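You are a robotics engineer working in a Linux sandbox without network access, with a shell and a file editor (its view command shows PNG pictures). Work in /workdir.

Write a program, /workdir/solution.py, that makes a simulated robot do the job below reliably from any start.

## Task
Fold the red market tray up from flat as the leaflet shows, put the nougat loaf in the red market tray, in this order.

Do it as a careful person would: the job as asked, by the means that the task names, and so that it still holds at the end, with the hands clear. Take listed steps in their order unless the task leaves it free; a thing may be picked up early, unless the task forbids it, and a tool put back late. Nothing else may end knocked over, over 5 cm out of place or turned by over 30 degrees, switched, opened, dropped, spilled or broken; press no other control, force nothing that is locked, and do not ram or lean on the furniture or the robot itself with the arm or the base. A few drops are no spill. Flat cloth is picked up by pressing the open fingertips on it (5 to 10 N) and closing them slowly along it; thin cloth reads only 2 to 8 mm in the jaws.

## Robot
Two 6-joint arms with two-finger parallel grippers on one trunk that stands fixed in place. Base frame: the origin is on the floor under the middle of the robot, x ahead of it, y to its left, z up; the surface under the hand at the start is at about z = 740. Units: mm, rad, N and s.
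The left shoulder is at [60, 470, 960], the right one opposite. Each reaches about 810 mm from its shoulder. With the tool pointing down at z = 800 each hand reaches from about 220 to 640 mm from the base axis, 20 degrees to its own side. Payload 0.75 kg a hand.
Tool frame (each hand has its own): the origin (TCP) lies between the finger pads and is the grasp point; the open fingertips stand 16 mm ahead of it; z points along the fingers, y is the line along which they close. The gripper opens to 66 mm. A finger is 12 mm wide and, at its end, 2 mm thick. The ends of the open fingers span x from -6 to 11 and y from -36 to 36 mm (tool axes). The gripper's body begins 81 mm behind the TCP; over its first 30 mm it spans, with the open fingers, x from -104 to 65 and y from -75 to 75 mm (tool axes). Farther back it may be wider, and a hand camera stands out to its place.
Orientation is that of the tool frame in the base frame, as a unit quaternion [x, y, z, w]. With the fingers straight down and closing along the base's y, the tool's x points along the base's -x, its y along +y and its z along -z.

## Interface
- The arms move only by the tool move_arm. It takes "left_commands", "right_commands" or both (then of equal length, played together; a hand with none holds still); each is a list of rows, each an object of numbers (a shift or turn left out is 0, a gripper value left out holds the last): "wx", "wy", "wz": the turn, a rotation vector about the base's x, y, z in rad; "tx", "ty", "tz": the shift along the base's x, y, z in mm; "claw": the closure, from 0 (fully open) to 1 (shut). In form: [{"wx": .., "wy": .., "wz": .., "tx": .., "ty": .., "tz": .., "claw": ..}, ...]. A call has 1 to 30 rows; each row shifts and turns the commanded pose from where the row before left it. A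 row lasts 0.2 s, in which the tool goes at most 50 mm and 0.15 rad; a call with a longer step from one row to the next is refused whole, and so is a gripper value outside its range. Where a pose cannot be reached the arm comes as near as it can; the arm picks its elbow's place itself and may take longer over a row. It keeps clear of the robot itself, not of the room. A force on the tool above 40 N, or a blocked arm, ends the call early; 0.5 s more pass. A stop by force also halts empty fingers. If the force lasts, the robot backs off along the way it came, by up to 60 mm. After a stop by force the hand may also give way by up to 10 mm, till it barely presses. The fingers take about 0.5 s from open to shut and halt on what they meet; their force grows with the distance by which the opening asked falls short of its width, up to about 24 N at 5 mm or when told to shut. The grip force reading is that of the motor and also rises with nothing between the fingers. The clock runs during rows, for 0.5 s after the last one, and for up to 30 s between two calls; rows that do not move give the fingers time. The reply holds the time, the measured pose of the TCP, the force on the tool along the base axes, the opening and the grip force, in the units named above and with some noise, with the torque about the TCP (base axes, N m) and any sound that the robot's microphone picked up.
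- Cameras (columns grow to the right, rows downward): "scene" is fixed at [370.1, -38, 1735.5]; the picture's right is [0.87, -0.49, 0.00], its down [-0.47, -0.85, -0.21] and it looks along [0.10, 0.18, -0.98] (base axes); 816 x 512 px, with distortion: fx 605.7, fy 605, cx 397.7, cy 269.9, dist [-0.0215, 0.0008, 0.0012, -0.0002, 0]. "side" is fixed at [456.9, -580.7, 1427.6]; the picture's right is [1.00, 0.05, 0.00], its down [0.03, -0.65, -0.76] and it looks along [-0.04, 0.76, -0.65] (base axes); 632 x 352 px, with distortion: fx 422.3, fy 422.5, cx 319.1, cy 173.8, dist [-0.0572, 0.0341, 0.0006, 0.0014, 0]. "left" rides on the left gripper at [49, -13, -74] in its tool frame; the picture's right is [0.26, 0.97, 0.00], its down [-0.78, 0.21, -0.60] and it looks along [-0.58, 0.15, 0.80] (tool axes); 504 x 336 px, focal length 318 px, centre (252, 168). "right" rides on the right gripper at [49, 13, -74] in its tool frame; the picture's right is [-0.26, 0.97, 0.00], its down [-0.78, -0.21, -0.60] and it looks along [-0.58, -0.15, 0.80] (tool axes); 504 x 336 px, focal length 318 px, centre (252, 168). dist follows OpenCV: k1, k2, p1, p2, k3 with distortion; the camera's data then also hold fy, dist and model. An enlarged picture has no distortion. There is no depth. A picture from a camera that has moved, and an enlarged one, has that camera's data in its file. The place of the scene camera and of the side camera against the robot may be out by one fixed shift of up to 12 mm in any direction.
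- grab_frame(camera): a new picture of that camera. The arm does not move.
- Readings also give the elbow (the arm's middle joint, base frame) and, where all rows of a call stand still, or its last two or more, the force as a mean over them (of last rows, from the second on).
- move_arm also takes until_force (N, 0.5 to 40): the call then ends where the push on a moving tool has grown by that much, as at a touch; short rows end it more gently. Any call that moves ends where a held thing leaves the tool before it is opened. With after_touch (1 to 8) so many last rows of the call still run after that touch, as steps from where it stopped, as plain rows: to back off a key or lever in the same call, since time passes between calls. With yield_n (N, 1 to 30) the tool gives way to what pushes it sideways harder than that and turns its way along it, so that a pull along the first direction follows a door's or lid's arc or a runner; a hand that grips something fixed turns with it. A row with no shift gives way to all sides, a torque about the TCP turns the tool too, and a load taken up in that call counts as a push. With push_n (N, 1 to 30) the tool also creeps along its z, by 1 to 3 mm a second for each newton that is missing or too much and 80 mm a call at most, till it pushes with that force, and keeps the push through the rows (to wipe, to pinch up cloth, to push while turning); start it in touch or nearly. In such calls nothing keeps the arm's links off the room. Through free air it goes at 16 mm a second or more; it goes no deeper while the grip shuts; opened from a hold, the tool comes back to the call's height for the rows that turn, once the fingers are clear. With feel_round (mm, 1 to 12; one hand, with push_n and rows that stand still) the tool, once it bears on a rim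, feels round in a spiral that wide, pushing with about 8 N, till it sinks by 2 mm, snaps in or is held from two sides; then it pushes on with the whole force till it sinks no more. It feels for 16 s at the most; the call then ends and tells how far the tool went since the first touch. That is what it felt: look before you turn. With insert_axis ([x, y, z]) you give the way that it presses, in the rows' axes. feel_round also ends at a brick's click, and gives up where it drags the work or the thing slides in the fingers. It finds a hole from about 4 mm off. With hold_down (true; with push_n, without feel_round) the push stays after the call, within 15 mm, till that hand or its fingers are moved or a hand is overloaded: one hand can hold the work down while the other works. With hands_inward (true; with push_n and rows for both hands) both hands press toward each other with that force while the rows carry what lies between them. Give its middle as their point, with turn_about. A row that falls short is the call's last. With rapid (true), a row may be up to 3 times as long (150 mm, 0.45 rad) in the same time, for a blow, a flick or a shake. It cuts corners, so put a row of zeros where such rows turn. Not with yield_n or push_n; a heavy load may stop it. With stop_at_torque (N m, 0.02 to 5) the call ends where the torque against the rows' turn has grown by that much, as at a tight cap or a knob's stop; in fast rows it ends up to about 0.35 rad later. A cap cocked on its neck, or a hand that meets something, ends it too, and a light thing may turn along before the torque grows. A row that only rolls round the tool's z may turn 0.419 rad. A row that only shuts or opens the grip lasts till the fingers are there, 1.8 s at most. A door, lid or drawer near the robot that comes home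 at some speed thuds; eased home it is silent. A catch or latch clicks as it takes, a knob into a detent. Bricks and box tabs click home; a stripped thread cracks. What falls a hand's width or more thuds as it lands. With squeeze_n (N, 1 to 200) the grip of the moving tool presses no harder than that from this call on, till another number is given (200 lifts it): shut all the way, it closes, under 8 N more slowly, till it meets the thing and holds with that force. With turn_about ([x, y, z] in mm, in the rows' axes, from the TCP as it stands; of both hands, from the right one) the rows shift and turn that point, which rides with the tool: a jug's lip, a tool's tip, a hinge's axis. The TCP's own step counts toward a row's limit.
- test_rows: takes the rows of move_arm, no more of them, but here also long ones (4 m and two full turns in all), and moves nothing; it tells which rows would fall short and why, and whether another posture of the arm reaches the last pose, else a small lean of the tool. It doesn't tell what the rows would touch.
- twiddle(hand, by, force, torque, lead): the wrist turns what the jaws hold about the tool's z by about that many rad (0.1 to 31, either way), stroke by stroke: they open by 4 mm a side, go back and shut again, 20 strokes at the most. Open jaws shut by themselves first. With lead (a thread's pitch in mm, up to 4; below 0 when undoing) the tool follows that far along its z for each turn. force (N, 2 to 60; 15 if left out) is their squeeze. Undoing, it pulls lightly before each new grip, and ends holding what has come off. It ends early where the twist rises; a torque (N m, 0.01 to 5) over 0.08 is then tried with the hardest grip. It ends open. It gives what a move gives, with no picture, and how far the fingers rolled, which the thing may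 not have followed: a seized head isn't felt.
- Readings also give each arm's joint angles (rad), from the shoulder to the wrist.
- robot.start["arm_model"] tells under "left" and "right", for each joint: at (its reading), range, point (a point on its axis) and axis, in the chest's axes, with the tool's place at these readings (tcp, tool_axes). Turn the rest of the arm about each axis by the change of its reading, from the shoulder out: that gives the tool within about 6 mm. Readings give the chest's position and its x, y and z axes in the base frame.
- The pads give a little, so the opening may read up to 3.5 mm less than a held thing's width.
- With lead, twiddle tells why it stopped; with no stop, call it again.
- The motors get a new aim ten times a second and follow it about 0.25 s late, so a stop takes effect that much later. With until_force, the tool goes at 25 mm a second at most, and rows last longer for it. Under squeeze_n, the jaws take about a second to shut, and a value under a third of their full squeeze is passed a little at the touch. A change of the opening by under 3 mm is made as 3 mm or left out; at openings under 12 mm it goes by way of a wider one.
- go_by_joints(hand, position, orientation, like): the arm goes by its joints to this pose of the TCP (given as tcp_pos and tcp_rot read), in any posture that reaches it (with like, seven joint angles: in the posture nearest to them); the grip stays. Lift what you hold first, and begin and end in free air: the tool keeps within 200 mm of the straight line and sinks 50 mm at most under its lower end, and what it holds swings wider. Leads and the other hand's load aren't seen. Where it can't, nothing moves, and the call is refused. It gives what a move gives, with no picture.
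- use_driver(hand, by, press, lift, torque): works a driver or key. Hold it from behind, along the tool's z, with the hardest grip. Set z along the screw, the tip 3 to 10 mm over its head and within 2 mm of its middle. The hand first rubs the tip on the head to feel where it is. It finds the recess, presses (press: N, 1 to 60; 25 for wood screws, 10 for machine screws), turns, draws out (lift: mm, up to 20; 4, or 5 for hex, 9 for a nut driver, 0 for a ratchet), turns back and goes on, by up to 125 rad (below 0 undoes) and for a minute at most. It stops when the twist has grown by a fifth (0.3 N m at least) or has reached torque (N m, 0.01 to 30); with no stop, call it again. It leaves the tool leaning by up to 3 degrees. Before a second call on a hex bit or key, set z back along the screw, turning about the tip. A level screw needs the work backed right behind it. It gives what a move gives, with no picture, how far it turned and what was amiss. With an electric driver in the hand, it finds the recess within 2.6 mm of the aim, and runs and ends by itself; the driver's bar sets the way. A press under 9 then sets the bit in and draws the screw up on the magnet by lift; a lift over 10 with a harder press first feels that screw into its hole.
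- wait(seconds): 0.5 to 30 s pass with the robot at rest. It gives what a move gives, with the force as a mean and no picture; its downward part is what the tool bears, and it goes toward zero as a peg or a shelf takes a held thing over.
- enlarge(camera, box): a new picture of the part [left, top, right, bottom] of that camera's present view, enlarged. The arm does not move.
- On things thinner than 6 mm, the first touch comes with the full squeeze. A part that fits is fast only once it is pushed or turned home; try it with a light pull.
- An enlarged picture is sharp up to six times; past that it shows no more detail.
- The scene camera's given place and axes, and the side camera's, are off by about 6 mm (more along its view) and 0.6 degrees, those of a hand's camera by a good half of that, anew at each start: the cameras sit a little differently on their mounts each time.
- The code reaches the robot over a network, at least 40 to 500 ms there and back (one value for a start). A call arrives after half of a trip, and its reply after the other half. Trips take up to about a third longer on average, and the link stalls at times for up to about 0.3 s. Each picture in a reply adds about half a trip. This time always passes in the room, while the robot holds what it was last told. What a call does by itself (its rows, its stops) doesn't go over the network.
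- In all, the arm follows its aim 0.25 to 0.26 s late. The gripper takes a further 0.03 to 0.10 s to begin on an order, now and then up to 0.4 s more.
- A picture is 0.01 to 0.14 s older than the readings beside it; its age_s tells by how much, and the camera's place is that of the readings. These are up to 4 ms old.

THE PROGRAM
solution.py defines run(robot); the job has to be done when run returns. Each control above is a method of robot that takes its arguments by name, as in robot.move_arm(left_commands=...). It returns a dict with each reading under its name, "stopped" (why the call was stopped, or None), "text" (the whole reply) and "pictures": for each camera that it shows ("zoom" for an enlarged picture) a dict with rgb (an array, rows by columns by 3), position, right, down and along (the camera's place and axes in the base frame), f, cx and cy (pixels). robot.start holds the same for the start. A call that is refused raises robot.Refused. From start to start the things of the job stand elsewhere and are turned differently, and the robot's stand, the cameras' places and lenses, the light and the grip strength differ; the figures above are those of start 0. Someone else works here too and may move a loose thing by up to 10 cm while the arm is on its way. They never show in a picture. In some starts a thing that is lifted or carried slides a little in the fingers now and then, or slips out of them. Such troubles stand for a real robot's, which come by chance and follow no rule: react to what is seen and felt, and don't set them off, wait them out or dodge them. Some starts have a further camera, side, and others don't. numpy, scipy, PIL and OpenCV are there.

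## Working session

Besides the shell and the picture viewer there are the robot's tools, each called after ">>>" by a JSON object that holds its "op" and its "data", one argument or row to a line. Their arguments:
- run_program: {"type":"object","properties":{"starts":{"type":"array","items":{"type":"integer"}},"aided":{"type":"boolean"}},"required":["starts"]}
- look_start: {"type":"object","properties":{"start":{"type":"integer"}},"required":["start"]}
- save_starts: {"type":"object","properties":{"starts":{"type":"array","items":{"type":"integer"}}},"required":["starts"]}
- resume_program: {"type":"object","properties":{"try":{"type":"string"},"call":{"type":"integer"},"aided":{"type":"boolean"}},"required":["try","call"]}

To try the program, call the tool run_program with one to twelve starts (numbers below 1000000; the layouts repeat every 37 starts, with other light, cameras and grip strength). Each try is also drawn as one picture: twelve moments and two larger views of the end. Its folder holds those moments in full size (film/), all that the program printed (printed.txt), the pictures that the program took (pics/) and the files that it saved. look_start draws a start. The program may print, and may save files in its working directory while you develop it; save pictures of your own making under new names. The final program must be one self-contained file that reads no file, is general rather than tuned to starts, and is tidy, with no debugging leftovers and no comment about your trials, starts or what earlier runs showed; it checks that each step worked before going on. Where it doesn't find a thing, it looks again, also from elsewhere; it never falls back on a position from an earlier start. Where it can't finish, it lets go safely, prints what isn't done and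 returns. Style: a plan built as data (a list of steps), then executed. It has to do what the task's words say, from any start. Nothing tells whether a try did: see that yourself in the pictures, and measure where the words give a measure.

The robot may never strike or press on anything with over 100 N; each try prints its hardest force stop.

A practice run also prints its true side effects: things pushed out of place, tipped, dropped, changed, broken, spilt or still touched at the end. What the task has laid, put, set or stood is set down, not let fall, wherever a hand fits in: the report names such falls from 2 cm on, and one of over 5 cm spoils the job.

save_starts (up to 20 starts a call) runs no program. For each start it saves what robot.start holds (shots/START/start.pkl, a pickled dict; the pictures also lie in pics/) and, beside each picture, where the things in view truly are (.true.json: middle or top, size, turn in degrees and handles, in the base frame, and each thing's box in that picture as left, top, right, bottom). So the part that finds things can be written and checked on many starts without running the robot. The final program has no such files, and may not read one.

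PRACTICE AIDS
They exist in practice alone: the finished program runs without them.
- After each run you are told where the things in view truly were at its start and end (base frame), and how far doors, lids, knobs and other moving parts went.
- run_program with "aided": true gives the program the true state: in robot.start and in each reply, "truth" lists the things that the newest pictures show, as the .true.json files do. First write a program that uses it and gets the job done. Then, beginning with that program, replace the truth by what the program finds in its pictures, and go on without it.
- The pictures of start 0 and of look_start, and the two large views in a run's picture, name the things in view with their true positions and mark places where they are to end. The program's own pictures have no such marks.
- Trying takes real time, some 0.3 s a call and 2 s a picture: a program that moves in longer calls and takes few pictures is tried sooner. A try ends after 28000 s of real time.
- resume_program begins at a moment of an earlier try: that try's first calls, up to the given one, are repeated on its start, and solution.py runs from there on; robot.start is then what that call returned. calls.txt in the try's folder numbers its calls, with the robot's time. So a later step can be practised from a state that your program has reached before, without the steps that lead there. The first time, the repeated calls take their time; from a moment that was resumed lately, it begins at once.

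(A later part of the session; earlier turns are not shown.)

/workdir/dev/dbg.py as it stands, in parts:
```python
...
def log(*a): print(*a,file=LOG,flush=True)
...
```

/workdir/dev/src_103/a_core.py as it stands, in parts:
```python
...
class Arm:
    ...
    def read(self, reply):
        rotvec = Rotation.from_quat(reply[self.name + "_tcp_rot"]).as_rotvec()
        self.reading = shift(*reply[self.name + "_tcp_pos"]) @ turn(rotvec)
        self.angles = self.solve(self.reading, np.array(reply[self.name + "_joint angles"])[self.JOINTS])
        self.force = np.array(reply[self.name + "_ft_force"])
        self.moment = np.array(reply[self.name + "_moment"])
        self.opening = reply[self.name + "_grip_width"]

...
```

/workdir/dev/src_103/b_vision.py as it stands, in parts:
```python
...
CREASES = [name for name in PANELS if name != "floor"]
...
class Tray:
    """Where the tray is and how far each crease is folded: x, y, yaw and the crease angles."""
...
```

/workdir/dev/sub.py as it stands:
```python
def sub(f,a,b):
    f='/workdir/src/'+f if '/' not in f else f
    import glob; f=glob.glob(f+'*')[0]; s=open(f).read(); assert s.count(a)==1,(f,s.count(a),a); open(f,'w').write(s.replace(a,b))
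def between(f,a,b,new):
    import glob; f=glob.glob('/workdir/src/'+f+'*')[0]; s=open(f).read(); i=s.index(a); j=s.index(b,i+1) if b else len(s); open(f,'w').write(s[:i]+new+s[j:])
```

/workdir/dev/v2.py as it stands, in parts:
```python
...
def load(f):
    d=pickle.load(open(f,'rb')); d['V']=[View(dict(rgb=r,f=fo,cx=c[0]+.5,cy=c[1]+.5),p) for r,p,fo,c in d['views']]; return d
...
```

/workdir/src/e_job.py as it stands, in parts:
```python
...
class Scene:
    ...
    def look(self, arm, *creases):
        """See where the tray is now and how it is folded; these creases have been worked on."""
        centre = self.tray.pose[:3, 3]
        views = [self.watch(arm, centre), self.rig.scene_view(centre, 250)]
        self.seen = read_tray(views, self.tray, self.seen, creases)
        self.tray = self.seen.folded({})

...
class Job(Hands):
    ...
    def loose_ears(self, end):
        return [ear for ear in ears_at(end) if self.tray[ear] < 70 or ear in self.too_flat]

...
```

```bash
cd /workdir && for f in runs/{08,09,10}*/log.txt; do grep -H -i -A1 "TEXT.*\(stop\|block\)" $f | cut -c1-230; done | head -40; sed -n '/^class Rig/,$p' src/a_core.py
```

```text
runs/080_start12/log.txt:   TEXT 390 stopped in row 1 (right hand): the held thing left the tool; the commanded pose is now the measured one
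runs/080_start12/log.txt-   390 follow<roll_end  r e[0,0,0] r[0,0,0] F[-2,3,3] w16.3 | t-=102 i-=58
runs/080_start18/log.txt:   TEXT 138 stopped in row 8 (left hand): the force on the tool passed its limit at 40 N (the readings are from after the stop); the commanded pose is now the mea
runs/080_start18/log.txt-   138 pinch_ear<raise_wall  l e[0,0,0] r[0,0,0] F[-1,0,5] w65.8 | 
--
runs/080_start18/log.txt:   TEXT 334 stopped in row 2 (left hand): the held thing left the tool; the commanded pose is now the measured one
runs/080_start18/log.txt-   334 squeeze_end<roll_end  l e[0,0,0] r[0,0,0] F[1,1,0] w12.5 | t+=56 i+=114
runs/080_start19/log.txt:   TEXT 328 stopped in row 1 (left hand): the held thing left the tool; the commanded pose is now the measured one
runs/080_start19/log.txt-   328 follow<roll_end  l e[0,0,0] r[0,0,0] F[0,0,0] w19.4 | @419,87/87 e+-=89 t+=47 i+=112
runs/080_start19/log.txt:   TEXT 329 stopped in row 1 (left hand): the held thing left the tool; the commanded pose is now the measured one
runs/080_start19/log.txt-   329 follow<roll_end  l e[0,0,0] r[0,0,0] F[1,2,1] w16.7 | w-=78 t+=49
--
runs/080_start19/log.txt:   TEXT 331 stopped in row 2 (left hand): the held thing left the tool; the commanded pose is now the measured one
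runs/080_start19/log.txt-   331 squeeze_end<roll_end  l e[0,0,0] r[0,0,0] F[2,2,0] w12.2 | @421,86/88 t+=54 i+=116
--
runs/080_start19/log.txt:   TEXT 408 stopped in row 3 (right hand): the held thing left the tool; the commanded pose is now the measured one
runs/080_start19/log.txt-   408 squeeze_end<roll_end  r e[0,0,0] r[0,0,0] F[-2,1,0] w13.8 | w+=90 w-=89 t-=90 i-=89
runs/080_start20/log.txt:   TEXT 320 stopped in row 1 (left hand): the held thing left the tool; the commanded pose is now the measured one
runs/080_start20/log.txt-   320 follow<roll_end  l e[0,0,0] r[0,0,0] F[2,1,0] w18.6 | w+=90 w-=78 i+=109
runs/080_start20/log.txt:   TEXT 321 stopped in row 1 (left hand): the held thing left the tool; the commanded pose is now the measured one
runs/080_start20/log.txt-   321 follow<roll_end  l e[0,0,0] r[0,0,0] F[-1,-2,0] w17.1 | @372,90/89
--
runs/080_start20/log.txt:   TEXT 323 stopped in row 2 (left hand): the held thing left the tool; the commanded pose is now the measured one
runs/080_start20/log.txt-   323 squeeze_end<roll_end  l e[0,0,0] r[0,0,0] F[-1,0,1] w15.2 | t+=56
runs/080_start31/log.txt:   TEXT 317 stopped in row 1 (left hand): the held thing left the tool; the commanded pose is now the measured one
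runs/080_start31/log.txt-   317 follow<roll_end  l e[0,0,0] r[0,0,0] F[-1,-1,0] w17.6 | 
--
runs/080_start31/log.txt:   TEXT 393 stopped in row 2 (left hand): the force on the tool passed its limit at 40 N (the readings are from after the stop); the commanded pose is now the mea
runs/080_start31/log.txt-   393 squeeze_end<roll_end  r e[0,0,0] r[0,0,0] F[3,-2,0] w5.4 | w+=89 t-=74 i-=106
runs/081_start1170/log.txt:   TEXT 322 stopped in row 3 (left hand): the held thing left the tool; the commanded pose is now the measured one
runs/081_start1170/log.txt-   322 squeeze_end<roll_end  l e[0,0,0] r[0,0,0] F[1,1,1] w14.0 | @409,88/89 w-=80 t+=58
runs/081_start1248/log.txt:   TEXT 287 stopped in row 1 (left hand): the held thing left the tool; the commanded pose is now the measured one
runs/081_start1248/log.txt-   287 crease_end<close_end  l e[0,0,0] r[0,0,0] F[-1,-2,2] w20.6 | o+=19 t+=84
--
runs/081_start1248/log.txt:   TEXT 309 stopped in row 2 (left hand): the held thing left the tool; the commanded pose is now the measured one
runs/081_start1248/log.txt-   309 follow<roll_end  l e[0,0,0] r[0,0,0] F[0,1,2] w24.1 | e+-=89 t+=46 i+=102
runs/081_start1325/log.txt:   TEXT 388 stopped in row 1 (right hand): the held thing left the tool; the commanded pose is now the measured one
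runs/081_start1325/log.txt-   388 follow<roll_end  r e[0,0,0] r[0,0,0] F[0,0,0] w15.4 | t-=88 i-=76
--
runs/081_start1325/log.txt:   TEXT 390 stopped in row 3 (right hand): the held thing left the tool; the commanded pose is now the measured one
class Rig:
    """Both arms and the cameras."""

    def __init__(self, robot):
        self.robot = robot
        self.arms = {name: Arm(name, robot.start) for name in HANDS}
        self.left, self.right = self.arms.values()
        self.room = Room()
        self.scene_error = np.zeros(6)
        self.clicks = 0

    def take(self, reply):
        self.clicks += sum(line.count("click") for line in reply["text"].splitlines() if line.startswith("heard"))
        if "left_tcp_pos" in reply:
            for arm in self.arms.values():
                arm.read(reply)
        return reply

    def move(self, paths, point=TIP, step=30, rest=0, free=False, **options):
        """Lead the arms along their ways. A free move touches nothing, so it shows what the command is off by."""
        rows = {}
        for arm, ways in paths.items():
            if free:
                arm.aim = arm.tool
            rows[arm] = arm.plan(ways, np.asarray(point, float), step)
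        count = max(map(len, rows.values())) + rest + free
        for first in range(0, count, 30):
            commands = {arm.name + "_commands": [arm.row(*planned[min(i, len(planned) - 1)])
                                                 for i in range(first, min(count, first + 30))]
                        for arm, planned in rows.items()}
            if self.take(self.robot.move_arm(**commands, **options))["stopped"]:
                for arm in self.arms.values():          # a stop resets the commands of both arms
                    arm.command, arm.aim = arm.reading, arm.tool
                return False
        if free:
            for arm in paths:
                miss = difference(arm.tool, arm.aim)
                far = np.linalg.norm(miss[:3]) > 8 or np.linalg.norm(miss[3:]) > 0.04
                arm.command = displaced(arm.command, miss * (1 if far else 0.7))
        return True

    def wait(self, seconds):
        self.take(self.robot.wait(seconds=seconds))

    def follow(self, arm, ways, within=3.0):
        """Lead the fingertips along ways that meet resistance, making up for the arm's give."""
        bias = np.zeros(6)
        for way in ways:
            for _ in range(3):
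                if self.move({arm: [way._replace(pose=displaced(way.pose, bias))]}, step=15):
                    miss = difference(way.pose, arm.tips)
                    bias = np.clip(bias + 0.6 * miss, -GIVE, GIVE)
                    if np.linalg.norm(miss[:3]) < within:
                        break

    def travel(self, goals, opening=None, **options):
        """Take the fingertips to these poses joint by joint, high over everything on the table."""
        paths = {}
        for arm, goal in goals.items():
            start, end = arm.angles + arm.zero, arm.posture(goal @ shift(*-TIP))
            count = int(np.abs(end - start) @ vec(7, 7, 6, 5, 5, 5)) + 2
            between = [arm.forward(angles)[0] @ shift(*TIP) for angles in np.linspace(start, end, count)[1:-1]]
            poses = [self.aloft(pose) for pose in (arm.tips, *between, goal)] + [goal]
            paths[arm] = [Way(poses[0])] + [Way(pose, opening=opening) for pose in poses[1:]]
        return self.move(paths, step=40, free=True, **options)

    def aloft(self, pose):
        """The pose of the fingertips, raised till the hand is clear of everything."""
        for rise in np.arange(0, 200, 10) + max(0, TABLE + ALOFT - pose[2, 3]):
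            raised = shift(0, 0, rise) @ pose
            body = carry(raised, BODY - TIP)
            if self.room.clearance(body).min() > 25 and body[:, 2].min() > TABLE + ALOFT:
                break
        return raised

    def hand_view(self, arm):
        picture = self.take(self.robot.grab_frame(camera=arm.name))["pictures"][arm.name]
        return View(picture, arm.tool @ arm.mount)

    def scene_view(self, centre=None, radius=None):
        """The whole scene without distortion, or the part of it round a place."""
        camera = self.robot.start["pictures"]["scene"]
        height, width = camera["rgb"].shape[:2]
        box = [0, 0, width, height]
        if centre is not None:
            x, y, z = carry(inverse(camera_pose(camera)), centre)
            half = min(radius * camera["f"] / z, height / 2) * vec(width / height, 1)
            middle = np.clip(vec(camera["cx"], camera["cy"]) + camera["f"] * vec(x, y) / z,
                             half, vec(width, height) - half)
            box = [int(v) for v in (*(middle - half), *(middle + half))]
        picture = self.take(self.robot.enlarge(camera="scene", box=box))["pictures"]["zoom"]
        return View(picture, displaced(camera_pose(picture), self.scene_error))
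```

```bash
cd /workdir && grep -H -A1 "TEXT.*passed its limit" runs/{08,09,10}*/log.txt | cut -c1-170 | grep -v TEXT | grep -v '^--'; cat > dev/fmax.py <<'E'
import glob,re,collections,numpy as np
F=collections.defaultdict(list)
for f in glob.glob('runs/10[24]*/log.txt'):
    for l in open(f):
        m=re.match(r'\s+(\d+) (\S+<\S+)',l)
        if m:
            for a in re.findall(r'F\[(-?\d+),(-?\d+),(-?\d+)\]',l): F[m.group(2)].append(np.linalg.norm([int(v) for v in a]))
for k,v in sorted(F.items(),key=lambda kv:-max(kv[1]))[:10]: print(k,len(v),np.percentile(v,[50,90,99,100]).round())
E
python3 dev/fmax.py
cat > dev/durs.py <<'E'
import sys
r=[l.split() for l in open(f'runs/{sys.argv[1]}/calls.txt')]
t=0; out=[]
for n,s,_,k in r:
    out.append(('%.1f'%(float(s)-t)) if k=='move_arm' else '\n'+n+k[0] if k[0]=='g' else k[0]); t=float(s)
print(' '.join(out))
E
python3 dev/durs.py 103_start2269 | tail -n +13| cut -c1-200; python3 dev/durs.py 103_start2313 | tail -n +13 | cut -c1-200
```

```text
runs/080_start18/log.txt-   138 pinch_ear<raise_wall  l e[0,0,0] r[0,0,0] F[-1,0,5] w65.8 | 
runs/080_start31/log.txt-   393 squeeze_end<roll_end  r e[0,0,0] r[0,0,0] F[3,-2,0] w5.4 | w+=89 t-=74 i-=106
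pinch_ear<raise_wall 213 [23. 28. 32. 33.]
crease_end<close_end 270 [ 6.  9. 16. 32.]
shut<seize 60 [16. 22. 27. 27.]
drag<move_tray 148 [17. 20. 21. 21.]
follow<roll_end 455 [ 5.  8. 14. 21.]
stroke_end<roll_end 136 [ 5. 13. 19. 19.]
approach<reach_under 120 [ 4.  7. 11. 16.]
approach<seize 120 [ 4.  8. 12. 15.]
follow<crease_end 114 [ 4.  6. 12. 15.]
reach_under<crease_end 62 [ 8. 13. 14. 14.]
40g 7.7 2.4 5.6 e e e e e 8.1 1.2 
51g 2.0 3.1 3.7 2.8 4.9 e 9.7 1.3 1.7 2.4 1.0 6.8 5.4 1.9 7.2 2.7 
68g e 13.0 2.2 1.4 1.6 1.1 1.9 1.4 1.1 1.9 7.1 2.4 
81g e 8.7 1.4 1.6 2.4 6.1 1.4 2.6 4.5 
91g e 10.6 2.4 1.4 1.6 1.2 2.2 2.2 1.8 1.7 1.8 1.2 1.9 6.9 2.2 
107g e 7.9 1.8 1.3 1.6 2.4 5.7 w 3.6 6.9 
118g e 8.7 1.4 1.6 2.4 1.0 1.0 0.9 1.0 6.8 4.7 1.8 7.0 2.3 
133g e 9.8 1.5 1.6 1.9 6.1 1.4 2.6 4.9 
143g e 8.9 1.4 1.6 2.7 6.0 1.4 2.7 4.6 
153g e 10.8 2.6 1.4 1.6 2.0 2.4 2.2 7.1 2.7 
164g e 8.3 1.6 1.4 1.6 2.4 5.7 w 3.7 5.7 
175g e 7.6 1.3 1.6 2.0 5.1 2.2 4.1 
184g e 8.5 5.8 1.4 1.6 2.0 1.0 4.6 
193g e 8.2 1.4 1.4 1.6 2.0 6.9 1.8 w 3.9 6.5 
205g e 7.7 1.4 1.6 1.9 6.9 2.0 w 3.8 6.8 
216g e 4.8 7.0 5.8 
221g e 5.4 1.4 1.6 2.0 3.0 2.2 4.0 
230g e 8.1 2.3 1.4 1.6 2.0 1.0 1.6 
239g e 7.9 1.1 1.4 1.6 2.0 6.9 1.8 w 3.6 6.5 
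251g e 7.3 1.4 1.6 2.0 6.9 1.9 w 3.8 6.5 
262g e 4.3 7.0 5.8 
267g e 8.1 5.8 1.3 1.6 2.0 1.0 1.6 
276g e 2.9 6.7 1.4 1.6 1.8 1.8 1.5 1.2 2.0 4.2 1.4 1.6 1.4 1.4 1.6 1.2 1.0 w 2.2 5.7 
298g e 4.3 6.7 1.4 1.6 1.8 1.1 1.0 1.0 1.6 1.0 1.0 1.0 1.0 1.2 1.2 1.0 1.0 1.5 1.3 1.7 1.5 1.4 2.8 2.4 2.4 2.0 1.3 2.2 6.3 
329g e 5.1 6.9 5.8 
334g e 5.3 1.4 1.6 2.0 2.6 2.1 4.1 
343g e 8.1 5.7 1.4 1.6 2.0 1.0 2.8 
352g e 2.8 6.7 1.4 1.6 1.8 1.8 1.0 1.2 1.9 4.3 1.4 1.6 1.4 1.4 1.1 1.2 1.5 w 2.2 5.5 
374g e 5.0 6.7 1.4 1.6 1.8 1.2 1.0 1.0 1.4 1.0 0.9 1.0 1.0 1.2 1.2 1.9 1.4 1.0 1.2 1.5 1.0 1.0 1.4 2.4 1.2 2.6 1.2 2.8 2.3 2.4 2.0 1.4 2.2 6.4 
410g e 5.5 7.1 5.8 
415g e 7.5 1.2 
419g 2.0 3.2 4.6 2.6 5.4 e 9.9 1.1 1.4 1.6 2.0 1.0 4.9 
433g e 7.9 3.8 1.2 
438g 2.0 4.3 5.9 3.2 3.6 6.9 2.4 2.8 2.2 7.1 6.2 
450g 7.2 1.1 e
36g 7.5 2.5 5.7 e e e e e 8.3 1.2 
47g 1.9 3.2 4.0 2.6 4.8 e 7.1 
55g 5.8 
57g 8.5 
59g 9.7 1.4 1.6 1.2 2.1 2.2 2.2 2.2 1.8 1.8 1.8 1.1 1.8 4.7 
74g e 8.3 1.3 1.6 2.3 1.0 0.9 1.0 6.8 4.6 1.7 7.0 2.6 
88g e 9.5 1.3 1.6 2.3 1.0 0.9 1.0 6.8 5.2 1.7 6.9 2.5 
102g e 10.2 6.8 5.4 1.4 1.6 2.5 6.0 1.4 2.5 6.9 6.8 1.7 
116g e 11.1 1.6 1.4 1.5 2.4 5.6 w 3.6 6.7 
127g e 11.6 1.4 1.5 2.7 1.0 0.9 6.8 4.6 1.8 6.9 2.0 
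140g e 12.4 1.3 1.6 2.6 1.0 0.9 1.0 1.1 6.8 5.1 1.8 6.9 2.2 
155g e 12.5 2.6 1.3 1.6 1.9 2.2 2.2 6.9 2.7 
166g e 7.2 1.4 1.5 2.7 6.0 1.3 2.6 6.9 1.3 
177g e 10.5 2.1 1.3 1.6 1.9 1.7 2.2 6.9 2.6 
188g e 8.3 1.3 1.4 1.6 2.7 5.7 w 3.6 6.2 
199g e 7.1 1.4 1.5 1.9 5.2 2.2 4.1 
208g e 8.2 6.1 1.3 1.6 1.9 1.0 3.8 
217g e 8.0 1.3 1.4 1.5 2.0 6.9 1.7 w 3.9 6.5 
229g e 7.6 1.5 1.6 1.9 6.8 2.0 w 3.8 6.6 
240g e 4.5 7.2 6.1 
245g e 5.6 1.4 1.6 1.9 3.0 2.1 4.1 
254g e 7.7 2.4 1.3 1.6 1.9 1.0 1.6 
263g e 8.0 1.1 1.4 1.5 2.0 7.0 1.7 w 3.8 6.4 
275g e 7.3 1.4 1.5 2.0 6.9 1.9 w 3.8 6.7 
286g e 4.8 7.0 5.7 
291g e 7.9 5.7 1.4 1.6 1.9 1.0 1.5 
300g e 2.6 6.7 1.3 1.6 1.7 1.8 1.4 1.2 1.9 4.2 1.4 1.6 1.3 1.5 1.2 1.1 0.9 w 2.3 5.6 
322g e 4.3 6.7 1.5 1.5 1.7 1.2 0.9 1.1 1.6 1.0 0.9 0.9 1.0 1.1 1.2 1.0 1.3 2.0 1.2 1.5 1.8 2.3 2.4 2.4 1.9 1.3 3.0 2.4 1.9 1.4 2.2 6.4 
356g e 5.6 7.2 5.8 
361g e 5.6 1.3 1.6 2.0 2.4 2.1 4.1 
370g e 8.4 5.8 1.4 1.5 2.0 1.0 3.1 
379g e 3.1 6.7 1.3 1.6 1.8 1.8 1.4 1.2 2.0 4.2 1.3 1.6 1.4 1.3 1.2 1.1 1.0 w 2.2 5.7 
401g e 4.0 6.7 1.5 1.6 1.8 1.1 0.9 1.0 1.4 1.0 0.9 1.0 1.0 1.2 1.1 1.9 1.9 1.1 1.4 1.0 0.9 1.7 2.3 1.4 2.5 1.4 2.5 2.4 2.3 2.0 1.3 2.2 6.3 
436g e 4.8 7.0 5.7 
441g e 7.0 1.2 
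445g 2.0 3.6 4.6 2.9 5.4 e 9.5 1.2 1.3 1.6 2.0 0.9 4.8 
459g e 7.9 2.9 1.2 
464g 2.0 3.1 5.9 3.2 3.8 6.9 2.3 2.8 2.1 7.1 6.2 
476g 7.1 1.1 e
```

```bash
cd /workdir && python3 - <<'E'
exec(open('dev/sub.py').read())
sub('e_','self.tray[ear] < 70 or ear in self.too_flat]','self.tray[ear] < 55 or ear in self.too_flat]')
E
cat > dev/margins.py <<'E'
import glob,pickle,re,sys,os,collections
exec(''.join(open(f).read() for f in sorted(glob.glob('src/[a-b]_*.py'))))
def nm(k): return k[0][0]+''.join('+-'[i<0] for i in k[1:])
R=collections.defaultdict(list)
for d in sorted(glob.glob('runs/*')):
    n=int(os.path.basename(d)[:3])
    if n<int(sys.argv[1]) or not os.path.exists(d+'/log.txt'): continue
    txt=open(d+'/log.txt').read()
    for m in re.finditer(r'misfit ([\d.]+)',txt): R['misfit'].append((float(m.group(1)),0,d))
    L={int(m.group(1)):m.group(2) for m in re.finditer(r'^LOOK (\d+) (.*)$',txt,re.M)}
    for f in sorted(glob.glob(d+'/look*.pkl')):
        k=int(re.search(r'look(\d+)',f).group(1)); p=pickle.load(open(f,'rb'))
        if p['truth'] is None or k not in L: continue
        T=Tray(p['truth']); rd=Tray([0]*15)
        for c in CREASES:
            m=re.search(' '+re.escape(nm(c))+r'=(-?\d+)',L[k]); rd[c]=float(m.group(1)) if m else 0
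        E=Tray(p['expected'])
        for e in (1,-1):
            if T['outer',e]>85 and E['outer',e]>78: R['closed outer %d'%e].append((rd['outer',e],T['outer',e],f))
            if T['outer',e]<30 and T['top',e]+T['inner',e]>65: R['creased %d'%e].append((rd['top',e]+rd['inner',e],T['top',e]+T['inner',e],f))
            if T['outer',e]<30 and T['top',e]+T['inner',e]<15: R['flat %d'%e].append((rd['top',e]+rd['inner',e],T['top',e]+T['inner',e],f))
        for s in (1,-1):
            w=('wall',s)
            if T['outer',1]>85 and T['outer',-1]>85 and T[w]>87: R['final wall %d'%s].append((rd[w],T[w],f))
            elif T[w]>73: R['wall up %d'%s].append((rd[w],T[w],f))
for k,v in sorted(R.items()):
    a=np.array([x[:2] for x in v]); print(k,len(v),'read',np.percentile(a[:,0],[0,1,10,50,99,100]).round(1),'true',np.percentile(a[:,1],[0,50,100]).round(),min(v)[2][5:])
E
python3 dev/margins.py 80
```

```text
closed outer -1 119 read [86. 86. 88. 91. 94. 95.] true [89. 90. 90.] 102_start1836/look407.pkl
closed outer 1 313 read [83. 84. 86. 89. 92. 95.] true [89. 89. 90.] 088_start1325/look442.pkl
creased -1 35 read [73.  73.7 77.  83.  87.7 88. ] true [75. 82. 85.] 081_start1479/look372.pkl
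creased 1 35 read [68.  68.3 71.4 80.  88.  88. ] true [67. 80. 88.] 081_start1364/look284.pkl
final wall -1 119 read [86.  88.2 89.  90.  92.  93. ] true [89. 89. 90.] 102_start1794/look436.pkl
final wall 1 119 read [ 88.   88.2  90.   92.   97.3 100. ] true [90. 91. 92.] 081_start1325/look395.pkl
flat -1 780 read [ 0.  0.  0.  0.  4. 11.] true [-0.  1.  9.] 102_start1964/look086.pkl
flat 1 694 read [0. 0. 0. 0. 4. 4.] true [-0.  2.  3.] 080_start10/look070.pkl
misfit 34 read [0.8 0.8 0.8 1.2 1.8 1.8] true [0. 0. 0.] 102_start1632
wall up -1 817 read [76. 76. 77. 78. 90. 92.] true [74. 76. 92.] 097_start4/look280.pkl
wall up 1 664 read [76. 76. 77. 85. 93. 98.] true [75. 84. 92.] 102_start1673/look147.pkl
```

```bash
cd /workdir && cat src/[a-z]_*.py > solution.py && diff dev/final_103.py solution.py; python3 -c "import ast;ast.parse(open('solution.py').read())" && rm -rf dev/src_105 && cp -r src dev/src_105 && ls runs | grep -c -E "start(2620|2629|2668|2708|2747|2790|2829|2871|2911|2951|2993|3033)$"
```

```text
1398c1398
<         return [ear for ear in ears_at(end) if self.tray[ear] < 70 or ear in self.too_flat]
---
>         return [ear for ear in ears_at(end) if self.tray[ear] < 55 or ear in self.too_flat]
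0
```

>>> {"op": "run_program", "data": {
  "starts": [2620,2629,2668,2708,2747,2790,2829,2871,2911,2951,2993,3033]
}}

```text
start 2620: the program ran to its end; ended at 1358 s after 488 calls; force stops 0; side effects: none; picture: runs/105_start2620/film.png
truly, at the start (base frame, mm): red market tray middle [476.0, 214.0, 741.0], turned 108.0 degrees; nougat loaf middle [420.0, -169.0, 757.0], turned 17.0 degrees; red market tray inside top [472.0, 213.0, 742.0], turned 108.0 degrees; red market tray left back ear middle [440.0, 86.0, 741.0], turned to 0.0 degrees (shut 90.0, open 0.0); red market tray right back ear middle [372.0, 297.0, 741.0], turned to 0.0 degrees (shut 90.0, open 0.0); red market tray back wall middle [404.0, 191.0, 741.0], turned to -0.0 degrees (shut 90.0, open 0.0); red market tray left inner wall middle [527.0, 57.0, 741.0], turned to -0.0 degrees (shut 90.0, open 0.0); red market tray left wall top middle [519.0, 81.0, 741.0], turned to -0.0 degrees (shut 90.0, open 0.0); red market tray right outer wall middle [441.0, 323.0, 741.0], turned to 0.0 degrees (shut 90.0, open 0.0); red market tray left outer wall middle [511.0, 105.0, 741.0], turned to 0.0 degrees (shut 90.0, open 0.0); red market tray right wall top middle [433.0, 348.0, 741.0], turned to -0.0 degrees (shut 90.0, open 0.0); red market tray right inner wall middle [425.0, 372.0, 741.0], turned to -0.0 degrees (shut 90.0, open 0.0); red market tray right front ear middle [512.0, 342.0, 741.0], turned to 0.0 degrees (shut 90.0, open 0.0); red market tray front wall middle [548.0, 237.0, 741.0], turned to -0.0 degrees (shut 90.0, open 0.0); red market tray left front ear middle [580.0, 131.0, 741.0], turned to -0.0 degrees (shut 90.0, open 0.0); leaflet middle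 [712.0, 254.0, 873.0], turned -79.0 degrees
truly, at the end (base frame, mm): red market tray middle [400.0, -59.0, 741.0], turned 88.0 degrees; nougat loaf middle [398.0, -69.0, 759.0], turned -92.0 degrees; red market tray inside top [396.0, -59.0, 742.0], turned 88.0 degrees; red market tray left wall top middle [396.0, -148.0, 788.0], turned to 92.2 degrees (shut 90.0, open 0.0); red market tray left back ear middle [367.0, -147.0, 763.0], turned to 89.4 degrees (shut 90.0, open 0.0); red market tray left outer wall middle [396.0, -150.0, 765.0], turned to 89.4 degrees (shut 90.0, open 0.0); red market tray left inner wall middle [396.0, -145.0, 765.0], turned to 87.6 degrees (shut 90.0, open 0.0); red market tray left front ear middle [426.0, -149.0, 763.0], turned to 89.4 degrees (shut 90.0, open 0.0); red market tray back wall middle [348.0, -57.0, 765.0], turned to 90.1 degrees (shut 90.0, open 0.0); red market tray right wall top middle [403.0, 29.0, 788.0], turned to 87.6 degrees (shut 90.0, open 0.0); red market tray front wall middle [452.0, -61.0, 764.0], turned to 89.2 degrees (shut 90.0, open 0.0); red market tray right back ear middle [374.0, 30.0, 763.0], turned to 89.4 degrees (shut 90.0, open 0.0)
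truly, parts that move: red market tray left back ear turns from 90 (shut) to 0 (open) degrees: 0 at the start, -1 to 142.3 on the way, 89.4 at the end; red market tray right back ear turns from 90 (shut) to 0 (open) degrees: 0 at the start, 0 to 141.2 on the way, 89.4 at the end; red market tray back wall turns from 90 (shut) to 0 (open) degrees: -0 at the start, -0 to 129.8 on the way, 90.1 at the end; red market tray left inner wall turns from 90 (shut) to 0 (open) degrees: -0 at the start, -0 to 101.3 on the way, 87.6 at the end; red market tray left wall top turns from 90 (shut) to 0 (open) degrees: -0 at the start, -0.9 to 140.3 on the way, 92.2 at the end; red market tray right outer wall turns from 90 (shut) to 0 (open) degrees: 0 at the start, -4.7 to 90.6 on the way, 89.4 at the end; red market tray left outer wall turns from 90 (shut) to 0 (open) degrees: 0 at the start, -10.1 to 90.5 on the way, 89.4 at the end; red market tray right wall top turns from 90 (shut) to 0 (open) degrees: -0 at the start, -0 to 129.1 on the way, 87.6 at the end
put the loaf in the tray: missed the loaf
The tray is folded and the loaf lies in it.

start 2629: the program ran to its end; ended at 1106 s after 428 calls; force stops 0; side effects: none; picture: runs/105_start2629/film.png
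truly, at the start (base frame, mm): red market tray middle [466.0, 177.0, 741.0], turned 82.0 degrees; nougat loaf middle [441.0, -196.0, 757.0], turned 140.0 degrees; red market tray inside top [462.0, 178.0, 742.0], turned 82.0 degrees; red market tray left inner wall middle [443.0, 13.0, 741.0], turned to -0.0 degrees (shut 90.0, open 0.0); red market tray left wall top middle [447.0, 38.0, 741.0], turned to -0.0 degrees (shut 90.0, open 0.0); red market tray left back ear middle [378.0, 78.0, 741.0], turned to 0.0 degrees (shut 90.0, open 0.0); red market tray left outer wall middle [450.0, 64.0, 741.0], turned to 0.0 degrees (shut 90.0, open 0.0); red market tray right back ear middle [408.0, 297.0, 741.0], turned to 0.0 degrees (shut 90.0, open 0.0); red market tray back wall middle [391.0, 188.0, 741.0], turned to -0.0 degrees (shut 90.0, open 0.0); red market tray left front ear middle [524.0, 58.0, 741.0], turned to -0.0 degrees (shut 90.0, open 0.0); red market tray right outer wall middle [481.0, 291.0, 741.0], turned to 0.0 degrees (shut 90.0, open 0.0); red market tray right wall top middle [485.0, 316.0, 741.0], turned to -0.0 degrees (shut 90.0, open 0.0); red market tray right inner wall middle [488.0, 342.0, 741.0], turned to -0.0 degrees (shut 90.0, open 0.0); red market tray right front ear middle [554.0, 277.0, 741.0], turned to 0.0 degrees (shut 90.0, open 0.0); red market tray front wall middle [541.0, 167.0, 741.0], turned to -0.0 degrees (shut 90.0, open 0.0)
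truly, at the end (base frame, mm): red market tray middle [401.0, -19.0, 741.0], turned 89.0 degrees; nougat loaf middle [400.0, -17.0, 759.0], turned 89.0 degrees; red market tray inside top [397.0, -19.0, 742.0], turned 89.0 degrees; red market tray left wall top middle [399.0, -108.0, 788.0], turned to 92.7 degrees (shut 90.0, open 0.0); red market tray left back ear middle [370.0, -107.0, 763.0], turned to 89.4 degrees (shut 90.0, open 0.0); red market tray left outer wall middle [399.0, -110.0, 765.0], turned to 89.4 degrees (shut 90.0, open 0.0); red market tray left inner wall middle [399.0, -106.0, 765.0], turned to 87.3 degrees (shut 90.0, open 0.0); red market tray left front ear middle [429.0, -109.0, 763.0], turned to 89.4 degrees (shut 90.0, open 0.0); red market tray right wall top middle [403.0, 69.0, 788.0], turned to 87.5 degrees (shut 90.0, open 0.0); red market tray right back ear middle [373.0, 70.0, 763.0], turned to 89.4 degrees (shut 90.0, open 0.0); red market tray right outer wall middle [403.0, 72.0, 765.0], turned to 89.4 degrees (shut 90.0, open 0.0); red market tray right inner wall middle [403.0, 67.0, 765.0], turned to 91.8 degrees (shut 90.0, open 0.0); red market tray right front ear middle [433.0, 69.0, 763.0], turned to 89.4 degrees (shut 90.0, open 0.0)
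truly, parts that move: red market tray left inner wall turns from 90 (shut) to 0 (open) degrees: -0 at the start, -1 to 106.1 on the way, 87.3 at the end; red market tray left wall top turns from 90 (shut) to 0 (open) degrees: -0 at the start, -2 to 134.7 on the way, 92.7 at the end; red market tray left back ear turns from 90 (shut) to 0 (open) degrees: 0 at the start, -0.7 to 144.5 on the way, 89.4 at the end; red market tray left outer wall turns from 90 (shut) to 0 (open) degrees: 0 at the start, -11.8 to 90.5 on the way, 89.4 at the end; red market tray right back ear turns from 90 (shut) to 0 (open) degrees: 0 at the start, 0 to 145 on the way, 89.4 at the end; red market tray back wall turns from 90 (shut) to 0 (open) degrees: -0 at the start, -0.3 to 129.8 on the way, 90 at the end; red market tray left front ear turns from 90 (shut) to 0 (open) degrees: -0 at the start, -0.1 to 146 on the way, 89.4 at the end; red market tray right outer wall turns from 90 (shut) to 0 (open) degrees: 0 at the start, -3.6 to 90.6 on the way, 89.4 at the end
The tray is folded and the loaf lies in it.

start 2668: the program ran to its end; ended at 1126 s after 431 calls; force stops 0; side effects: none; picture: runs/105_start2668/film.png
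truly, at the start (base frame, mm): red market tray middle [522.0, 216.0, 741.0], turned -167.0 degrees; nougat loaf middle [416.0, -117.0, 757.0], turned -87.0 degrees; red market tray inside top [523.0, 212.0, 742.0], turned -167.0 degrees; red market tray right front ear middle [398.0, 264.0, 741.0], turned to 0.0 degrees (shut 90.0, open 0.0); red market tray front wall middle [506.0, 290.0, 741.0], turned to -0.0 degrees (shut 90.0, open 0.0); red market tray right outer wall middle [411.0, 191.0, 741.0], turned to 0.0 degrees (shut 90.0, open 0.0); red market tray right wall top middle [386.0, 185.0, 741.0], turned to -0.0 degrees (shut 90.0, open 0.0); red market tray right inner wall middle [361.0, 180.0, 741.0], turned to -0.0 degrees (shut 90.0, open 0.0); red market tray right back ear middle [431.0, 120.0, 741.0], turned to 0.0 degrees (shut 90.0, open 0.0); red market tray left front ear middle [614.0, 313.0, 741.0], turned to -0.0 degrees (shut 90.0, open 0.0); red market tray back wall middle [539.0, 142.0, 741.0], turned to -0.0 degrees (shut 90.0, open 0.0); red market tray left outer wall middle [634.0, 241.0, 741.0], turned to 0.0 degrees (shut 90.0, open 0.0); red market tray left wall top middle [659.0, 247.0, 741.0], turned to -0.0 degrees (shut 90.0, open 0.0); red market tray left inner wall middle [684.0, 252.0, 741.0], turned to -0.0 degrees (shut 90.0, open 0.0); red market tray left back ear middle [647.0, 168.0, 741.0], turned to 0.0 degrees (shut 90.0, open 0.0)
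truly, at the end (base frame, mm): red market tray middle [401.0, -18.0, 741.0], turned -92.0 degrees; nougat loaf middle [403.0, -26.0, 759.0], turned 89.0 degrees; red market tray inside top [405.0, -18.0, 742.0], turned -92.0 degrees; red market tray right wall top middle [398.0, -107.0, 788.0], turned to 95.8 degrees (shut 90.0, open 0.0); red market tray right front ear middle [369.0, -106.0, 763.0], turned to 89.5 degrees (shut 90.0, open 0.0); red market tray right outer wall middle [398.0, -109.0, 765.0], turned to 89.5 degrees (shut 90.0, open 0.0); red market tray right inner wall middle [398.0, -104.0, 764.0], turned to 84.7 degrees (shut 90.0, open 0.0); red market tray right back ear middle [428.0, -107.0, 763.0], turned to 89.4 degrees (shut 90.0, open 0.0); red market tray left wall top middle [403.0, 71.0, 788.0], turned to 88.6 degrees (shut 90.0, open 0.0); red market tray left front ear middle [373.0, 72.0, 763.0], turned to 89.4 degrees (shut 90.0, open 0.0); red market tray left outer wall middle [403.0, 73.0, 765.0], turned to 89.4 degrees (shut 90.0, open 0.0); red market tray left inner wall middle [403.0, 68.0, 765.0], turned to 90.8 degrees (shut 90.0, open 0.0); red market tray left back ear middle [433.0, 70.0, 763.0], turned to 89.4 degrees (shut 90.0, open 0.0)
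truly, parts that move: red market tray right front ear turns from 90 (shut) to 0 (open) degrees: 0 at the start, -1.8 to 144.8 on the way, 89.5 at the end; red market tray front wall turns from 90 (shut) to 0 (open) degrees: -0 at the start, -0.2 to 130.7 on the way, 90.2 at the end; red market tray right outer wall turns from 90 (shut) to 0 (open) degrees: 0 at the start, -11.3 to 90.6 on the way, 89.5 at the end; red market tray right wall top turns from 90 (shut) to 0 (open) degrees: -0 at the start, -1.9 to 132.5 on the way, 95.8 at the end; red market tray right inner wall turns from 90 (shut) to 0 (open) degrees: -0 at the start, -0.9 to 108.3 on the way, 84.7 at the end; red market tray right back ear turns from 90 (shut) to 0 (open) degrees: 0 at the start, 0 to 146.7 on the way, 89.4 at the end; red market tray left front ear turns from 90 (shut) to 0 (open) degrees: -0 at the start, -0 to 143.5 on the way, 89.4 at the end; red market tray back wall turns from 90 (shut) to 0 (open) degrees: -0 at the start, -0 to 131.1 on the way, 89.2 at the end
The tray is folded and the loaf lies in it.

start 2708: the program ran to its end; ended at 1095 s after 436 calls; force stops 0; side effects: none; picture: runs/105_start2708/film.png
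truly, at the start (base frame, mm): red market tray middle [392.0, 112.0, 741.0], turned 84.0 degrees; nougat loaf middle [441.0, -232.0, 757.0], turned -27.0 degrees; red market tray inside top [388.0, 112.0, 742.0], turned 84.0 degrees; red market tray back wall middle [317.0, 120.0, 741.0], turned to -0.0 degrees (shut 90.0, open 0.0); red market tray right back ear middle [331.0, 230.0, 741.0], turned to 0.0 degrees (shut 90.0, open 0.0); red market tray left inner wall middle [374.0, -53.0, 741.0], turned to -0.0 degrees (shut 90.0, open 0.0); red market tray right outer wall middle [405.0, 225.0, 741.0], turned to 0.0 degrees (shut 90.0, open 0.0); red market tray left wall top middle [377.0, -28.0, 741.0], turned to -0.0 degrees (shut 90.0, open 0.0); red market tray right wall top middle [408.0, 251.0, 741.0], turned to -0.0 degrees (shut 90.0, open 0.0); red market tray left back ear middle [307.0, 10.0, 741.0], turned to 0.0 degrees (shut 90.0, open 0.0); red market tray left outer wall middle [380.0, -2.0, 741.0], turned to 0.0 degrees (shut 90.0, open 0.0); red market tray front wall middle [468.0, 103.0, 741.0], turned to -0.0 degrees (shut 90.0, open 0.0); red market tray right inner wall middle [411.0, 276.0, 741.0], turned to -0.0 degrees (shut 90.0, open 0.0); red market tray right front ear middle [478.0, 213.0, 741.0], turned to 0.0 degrees (shut 90.0, open 0.0); red market tray left front ear middle [454.0, -7.0, 741.0], turned to -0.0 degrees (shut 90.0, open 0.0); leaflet middle [665.0, 61.0, 873.0], turned -90.0 degrees
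truly, at the end (base frame, mm): red market tray middle [397.0, -14.0, 741.0], turned 88.0 degrees; nougat loaf middle [396.0, -17.0, 759.0], turned 89.0 degrees; red market tray inside top [393.0, -14.0, 742.0], turned 88.0 degrees; red market tray left wall top middle [395.0, -103.0, 788.0], turned to 89.8 degrees (shut 90.0, open 0.0); red market tray left back ear middle [365.0, -102.0, 762.0], turned to 89.5 degrees (shut 90.0, open 0.0); red market tray left outer wall middle [395.0, -105.0, 765.0], turned to 89.4 degrees (shut 90.0, open 0.0); red market tray left inner wall middle [395.0, -100.0, 765.0], turned to 90.3 degrees (shut 90.0, open 0.0); red market tray left front ear middle [425.0, -103.0, 763.0], turned to 89.4 degrees (shut 90.0, open 0.0); red market tray right wall top middle [400.0, 75.0, 788.0], turned to 88.2 degrees (shut 90.0, open 0.0); red market tray right back ear middle [370.0, 75.0, 762.0], turned to 89.5 degrees (shut 90.0, open 0.0); red market tray right outer wall middle [400.0, 77.0, 765.0], turned to 89.4 degrees (shut 90.0, open 0.0); red market tray right inner wall middle [399.0, 72.0, 765.0], turned to 91.2 degrees (shut 90.0, open 0.0); red market tray right front ear middle [429.0, 74.0, 763.0], turned to 89.4 degrees (shut 90.0, open 0.0)
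truly, parts that move: red market tray back wall turns from 90 (shut) to 0 (open) degrees: -0 at the start, -0.2 to 130.5 on the way, 90.9 at the end; red market tray right back ear turns from 90 (shut) to 0 (open) degrees: 0 at the start, 0 to 144.1 on the way, 89.5 at the end; red market tray left inner wall turns from 90 (shut) to 0 (open) degrees: -0 at the start, -1.1 to 107.3 on the way, 90.3 at the end; red market tray right outer wall turns from 90 (shut) to 0 (open) degrees: 0 at the start, -6.4 to 90.6 on the way, 89.4 at the end; red market tray left wall top turns from 90 (shut) to 0 (open) degrees: -0 at the start, -2.1 to 132.1 on the way, 89.8 at the end; red market tray right wall top turns from 90 (shut) to 0 (open) degrees: -0 at the start, -0.7 to 140.6 on the way, 88.2 at the end; red market tray left back ear turns from 90 (shut) to 0 (open) degrees: 0 at the start, -1.7 to 144.9 on the way, 89.5 at the end; red market tray left outer wall turns from 90 (shut) to 0 (open) degrees: 0 at the start, -11.5 to 89.7 on the way, 89.4 at the end
The tray is folded and the loaf lies in it.

start 2747: the program ran to its end; ended at 1209 s after 432 calls; force stops 0; side effects: none; picture: runs/105_start2747/film.png
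truly, at the start (base frame, mm): red market tray middle [430.0, 102.0, 741.0], turned -115.0 degrees; nougat loaf middle [545.0, -157.0, 757.0], turned -141.0 degrees; red market tray inside top [434.0, 101.0, 742.0], turned -115.0 degrees; red market tray front wall middle [361.0, 134.0, 741.0], turned to -0.0 degrees (shut 90.0, open 0.0); red market tray left front ear middle [410.0, 234.0, 741.0], turned to -0.0 degrees (shut 90.0, open 0.0); red market tray left outer wall middle [478.0, 206.0, 741.0], turned to 0.0 degrees (shut 90.0, open 0.0); red market tray left wall top middle [489.0, 229.0, 741.0], turned to -0.0 degrees (shut 90.0, open 0.0); red market tray left inner wall middle [500.0, 252.0, 741.0], turned to -0.0 degrees (shut 90.0, open 0.0); red market tray right front ear middle [316.0, 33.0, 741.0], turned to 0.0 degrees (shut 90.0, open 0.0); red market tray back wall middle [498.0, 70.0, 741.0], turned to -0.0 degrees (shut 90.0, open 0.0); red market tray left back ear middle [544.0, 171.0, 741.0], turned to 0.0 degrees (shut 90.0, open 0.0); red market tray right outer wall middle [382.0, -1.0, 741.0], turned to 0.0 degrees (shut 90.0, open 0.0); red market tray right wall top middle [371.0, -25.0, 741.0], turned to -0.0 degrees (shut 90.0, open 0.0); red market tray right back ear middle [450.0, -29.0, 741.0], turned to 0.0 degrees (shut 90.0, open 0.0); red market tray right inner wall middle [360.0, -48.0, 741.0], turned to -0.0 degrees (shut 90.0, open 0.0)
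truly, at the end (base frame, mm): red market tray middle [398.0, -15.0, 741.0], turned -90.0 degrees; nougat loaf middle [398.0, -17.0, 759.0], turned 90.0 degrees; red market tray inside top [402.0, -15.0, 742.0], turned -90.0 degrees; red market tray right wall top middle [399.0, -104.0, 788.0], turned to 91.0 degrees (shut 90.0, open 0.0); red market tray right front ear middle [369.0, -104.0, 762.0], turned to 89.5 degrees (shut 90.0, open 0.0); red market tray right outer wall middle [399.0, -106.0, 765.0], turned to 89.4 degrees (shut 90.0, open 0.0); red market tray right inner wall middle [399.0, -101.0, 765.0], turned to 89.1 degrees (shut 90.0, open 0.0); red market tray left wall top middle [398.0, 74.0, 788.0], turned to 89.0 degrees (shut 90.0, open 0.0); red market tray right back ear middle [429.0, -104.0, 763.0], turned to 89.4 degrees (shut 90.0, open 0.0); red market tray left front ear middle [369.0, 73.0, 762.0], turned to 89.5 degrees (shut 90.0, open 0.0); red market tray left outer wall middle [398.0, 76.0, 765.0], turned to 89.4 degrees (shut 90.0, open 0.0); red market tray left inner wall middle [398.0, 71.0, 765.0], turned to 90.2 degrees (shut 90.0, open 0.0); red market tray left back ear middle [428.0, 74.0, 763.0], turned to 89.4 degrees (shut 90.0, open 0.0)
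truly, parts that move: red market tray front wall turns from 90 (shut) to 0 (open) degrees: -0 at the start, -0 to 130.4 on the way, 90.9 at the end; red market tray left front ear turns from 90 (shut) to 0 (open) degrees: -0 at the start, -0 to 143.5 on the way, 89.5 at the end; red market tray left outer wall turns from 90 (shut) to 0 (open) degrees: 0 at the start, -4.9 to 90.6 on the way, 89.4 at the end; red market tray left wall top turns from 90 (shut) to 0 (open) degrees: -0 at the start, -0 to 135.4 on the way, 89 at the end; red market tray left inner wall turns from 90 (shut) to 0 (open) degrees: -0 at the start, -0 to 117.2 on the way, 90.2 at the end; red market tray right front ear turns from 90 (shut) to 0 (open) degrees: 0 at the start, -1.5 to 142.4 on the way, 89.5 at the end; red market tray back wall turns from 90 (shut) to 0 (open) degrees: -0 at the start, -0.3 to 131.4 on the way, 89.2 at the end; red market tray left back ear turns from 90 (shut) to 0 (open) degrees: 0 at the start, 0 to 146.1 on the way, 89.4 at the end
The tray is folded and the loaf lies in it.

start 2790: the program ran to its end; ended at 1197 s after 451 calls; force stops 0; side effects: none; picture: runs/105_start2790/film.png
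truly, at the start (base frame, mm): red market tray middle [357.0, 122.0, 741.0], turned -90.0 degrees; nougat loaf middle [488.0, -121.0, 757.0], turned -82.0 degrees; red market tray inside top [361.0, 122.0, 742.0], turned -90.0 degrees; red market tray left back ear middle [432.0, 232.0, 741.0], turned to 0.0 degrees (shut 90.0, open 0.0); red market tray left outer wall middle [358.0, 236.0, 741.0], turned to 0.0 degrees (shut 90.0, open 0.0); red market tray left wall top middle [358.0, 262.0, 741.0], turned to -0.0 degrees (shut 90.0, open 0.0); red market tray left inner wall middle [358.0, 287.0, 741.0], turned to -0.0 degrees (shut 90.0, open 0.0); red market tray back wall middle [433.0, 121.0, 741.0], turned to -0.0 degrees (shut 90.0, open 0.0); red market tray left front ear middle [284.0, 233.0, 741.0], turned to -0.0 degrees (shut 90.0, open 0.0); red market tray front wall middle [281.0, 122.0, 741.0], turned to -0.0 degrees (shut 90.0, open 0.0); red market tray right back ear middle [430.0, 10.0, 741.0], turned to 0.0 degrees (shut 90.0, open 0.0); red market tray right outer wall middle [356.0, 7.0, 741.0], turned to 0.0 degrees (shut 90.0, open 0.0); red market tray right front ear middle [282.0, 11.0, 741.0], turned to 0.0 degrees (shut 90.0, open 0.0); red market tray right inner wall middle [356.0, -44.0, 741.0], turned to -0.0 degrees (shut 90.0, open 0.0); red market tray right wall top middle [356.0, -19.0, 741.0], turned to -0.0 degrees (shut 90.0, open 0.0); leaflet middle [765.0, 17.0, 873.0], turned -83.0 degrees
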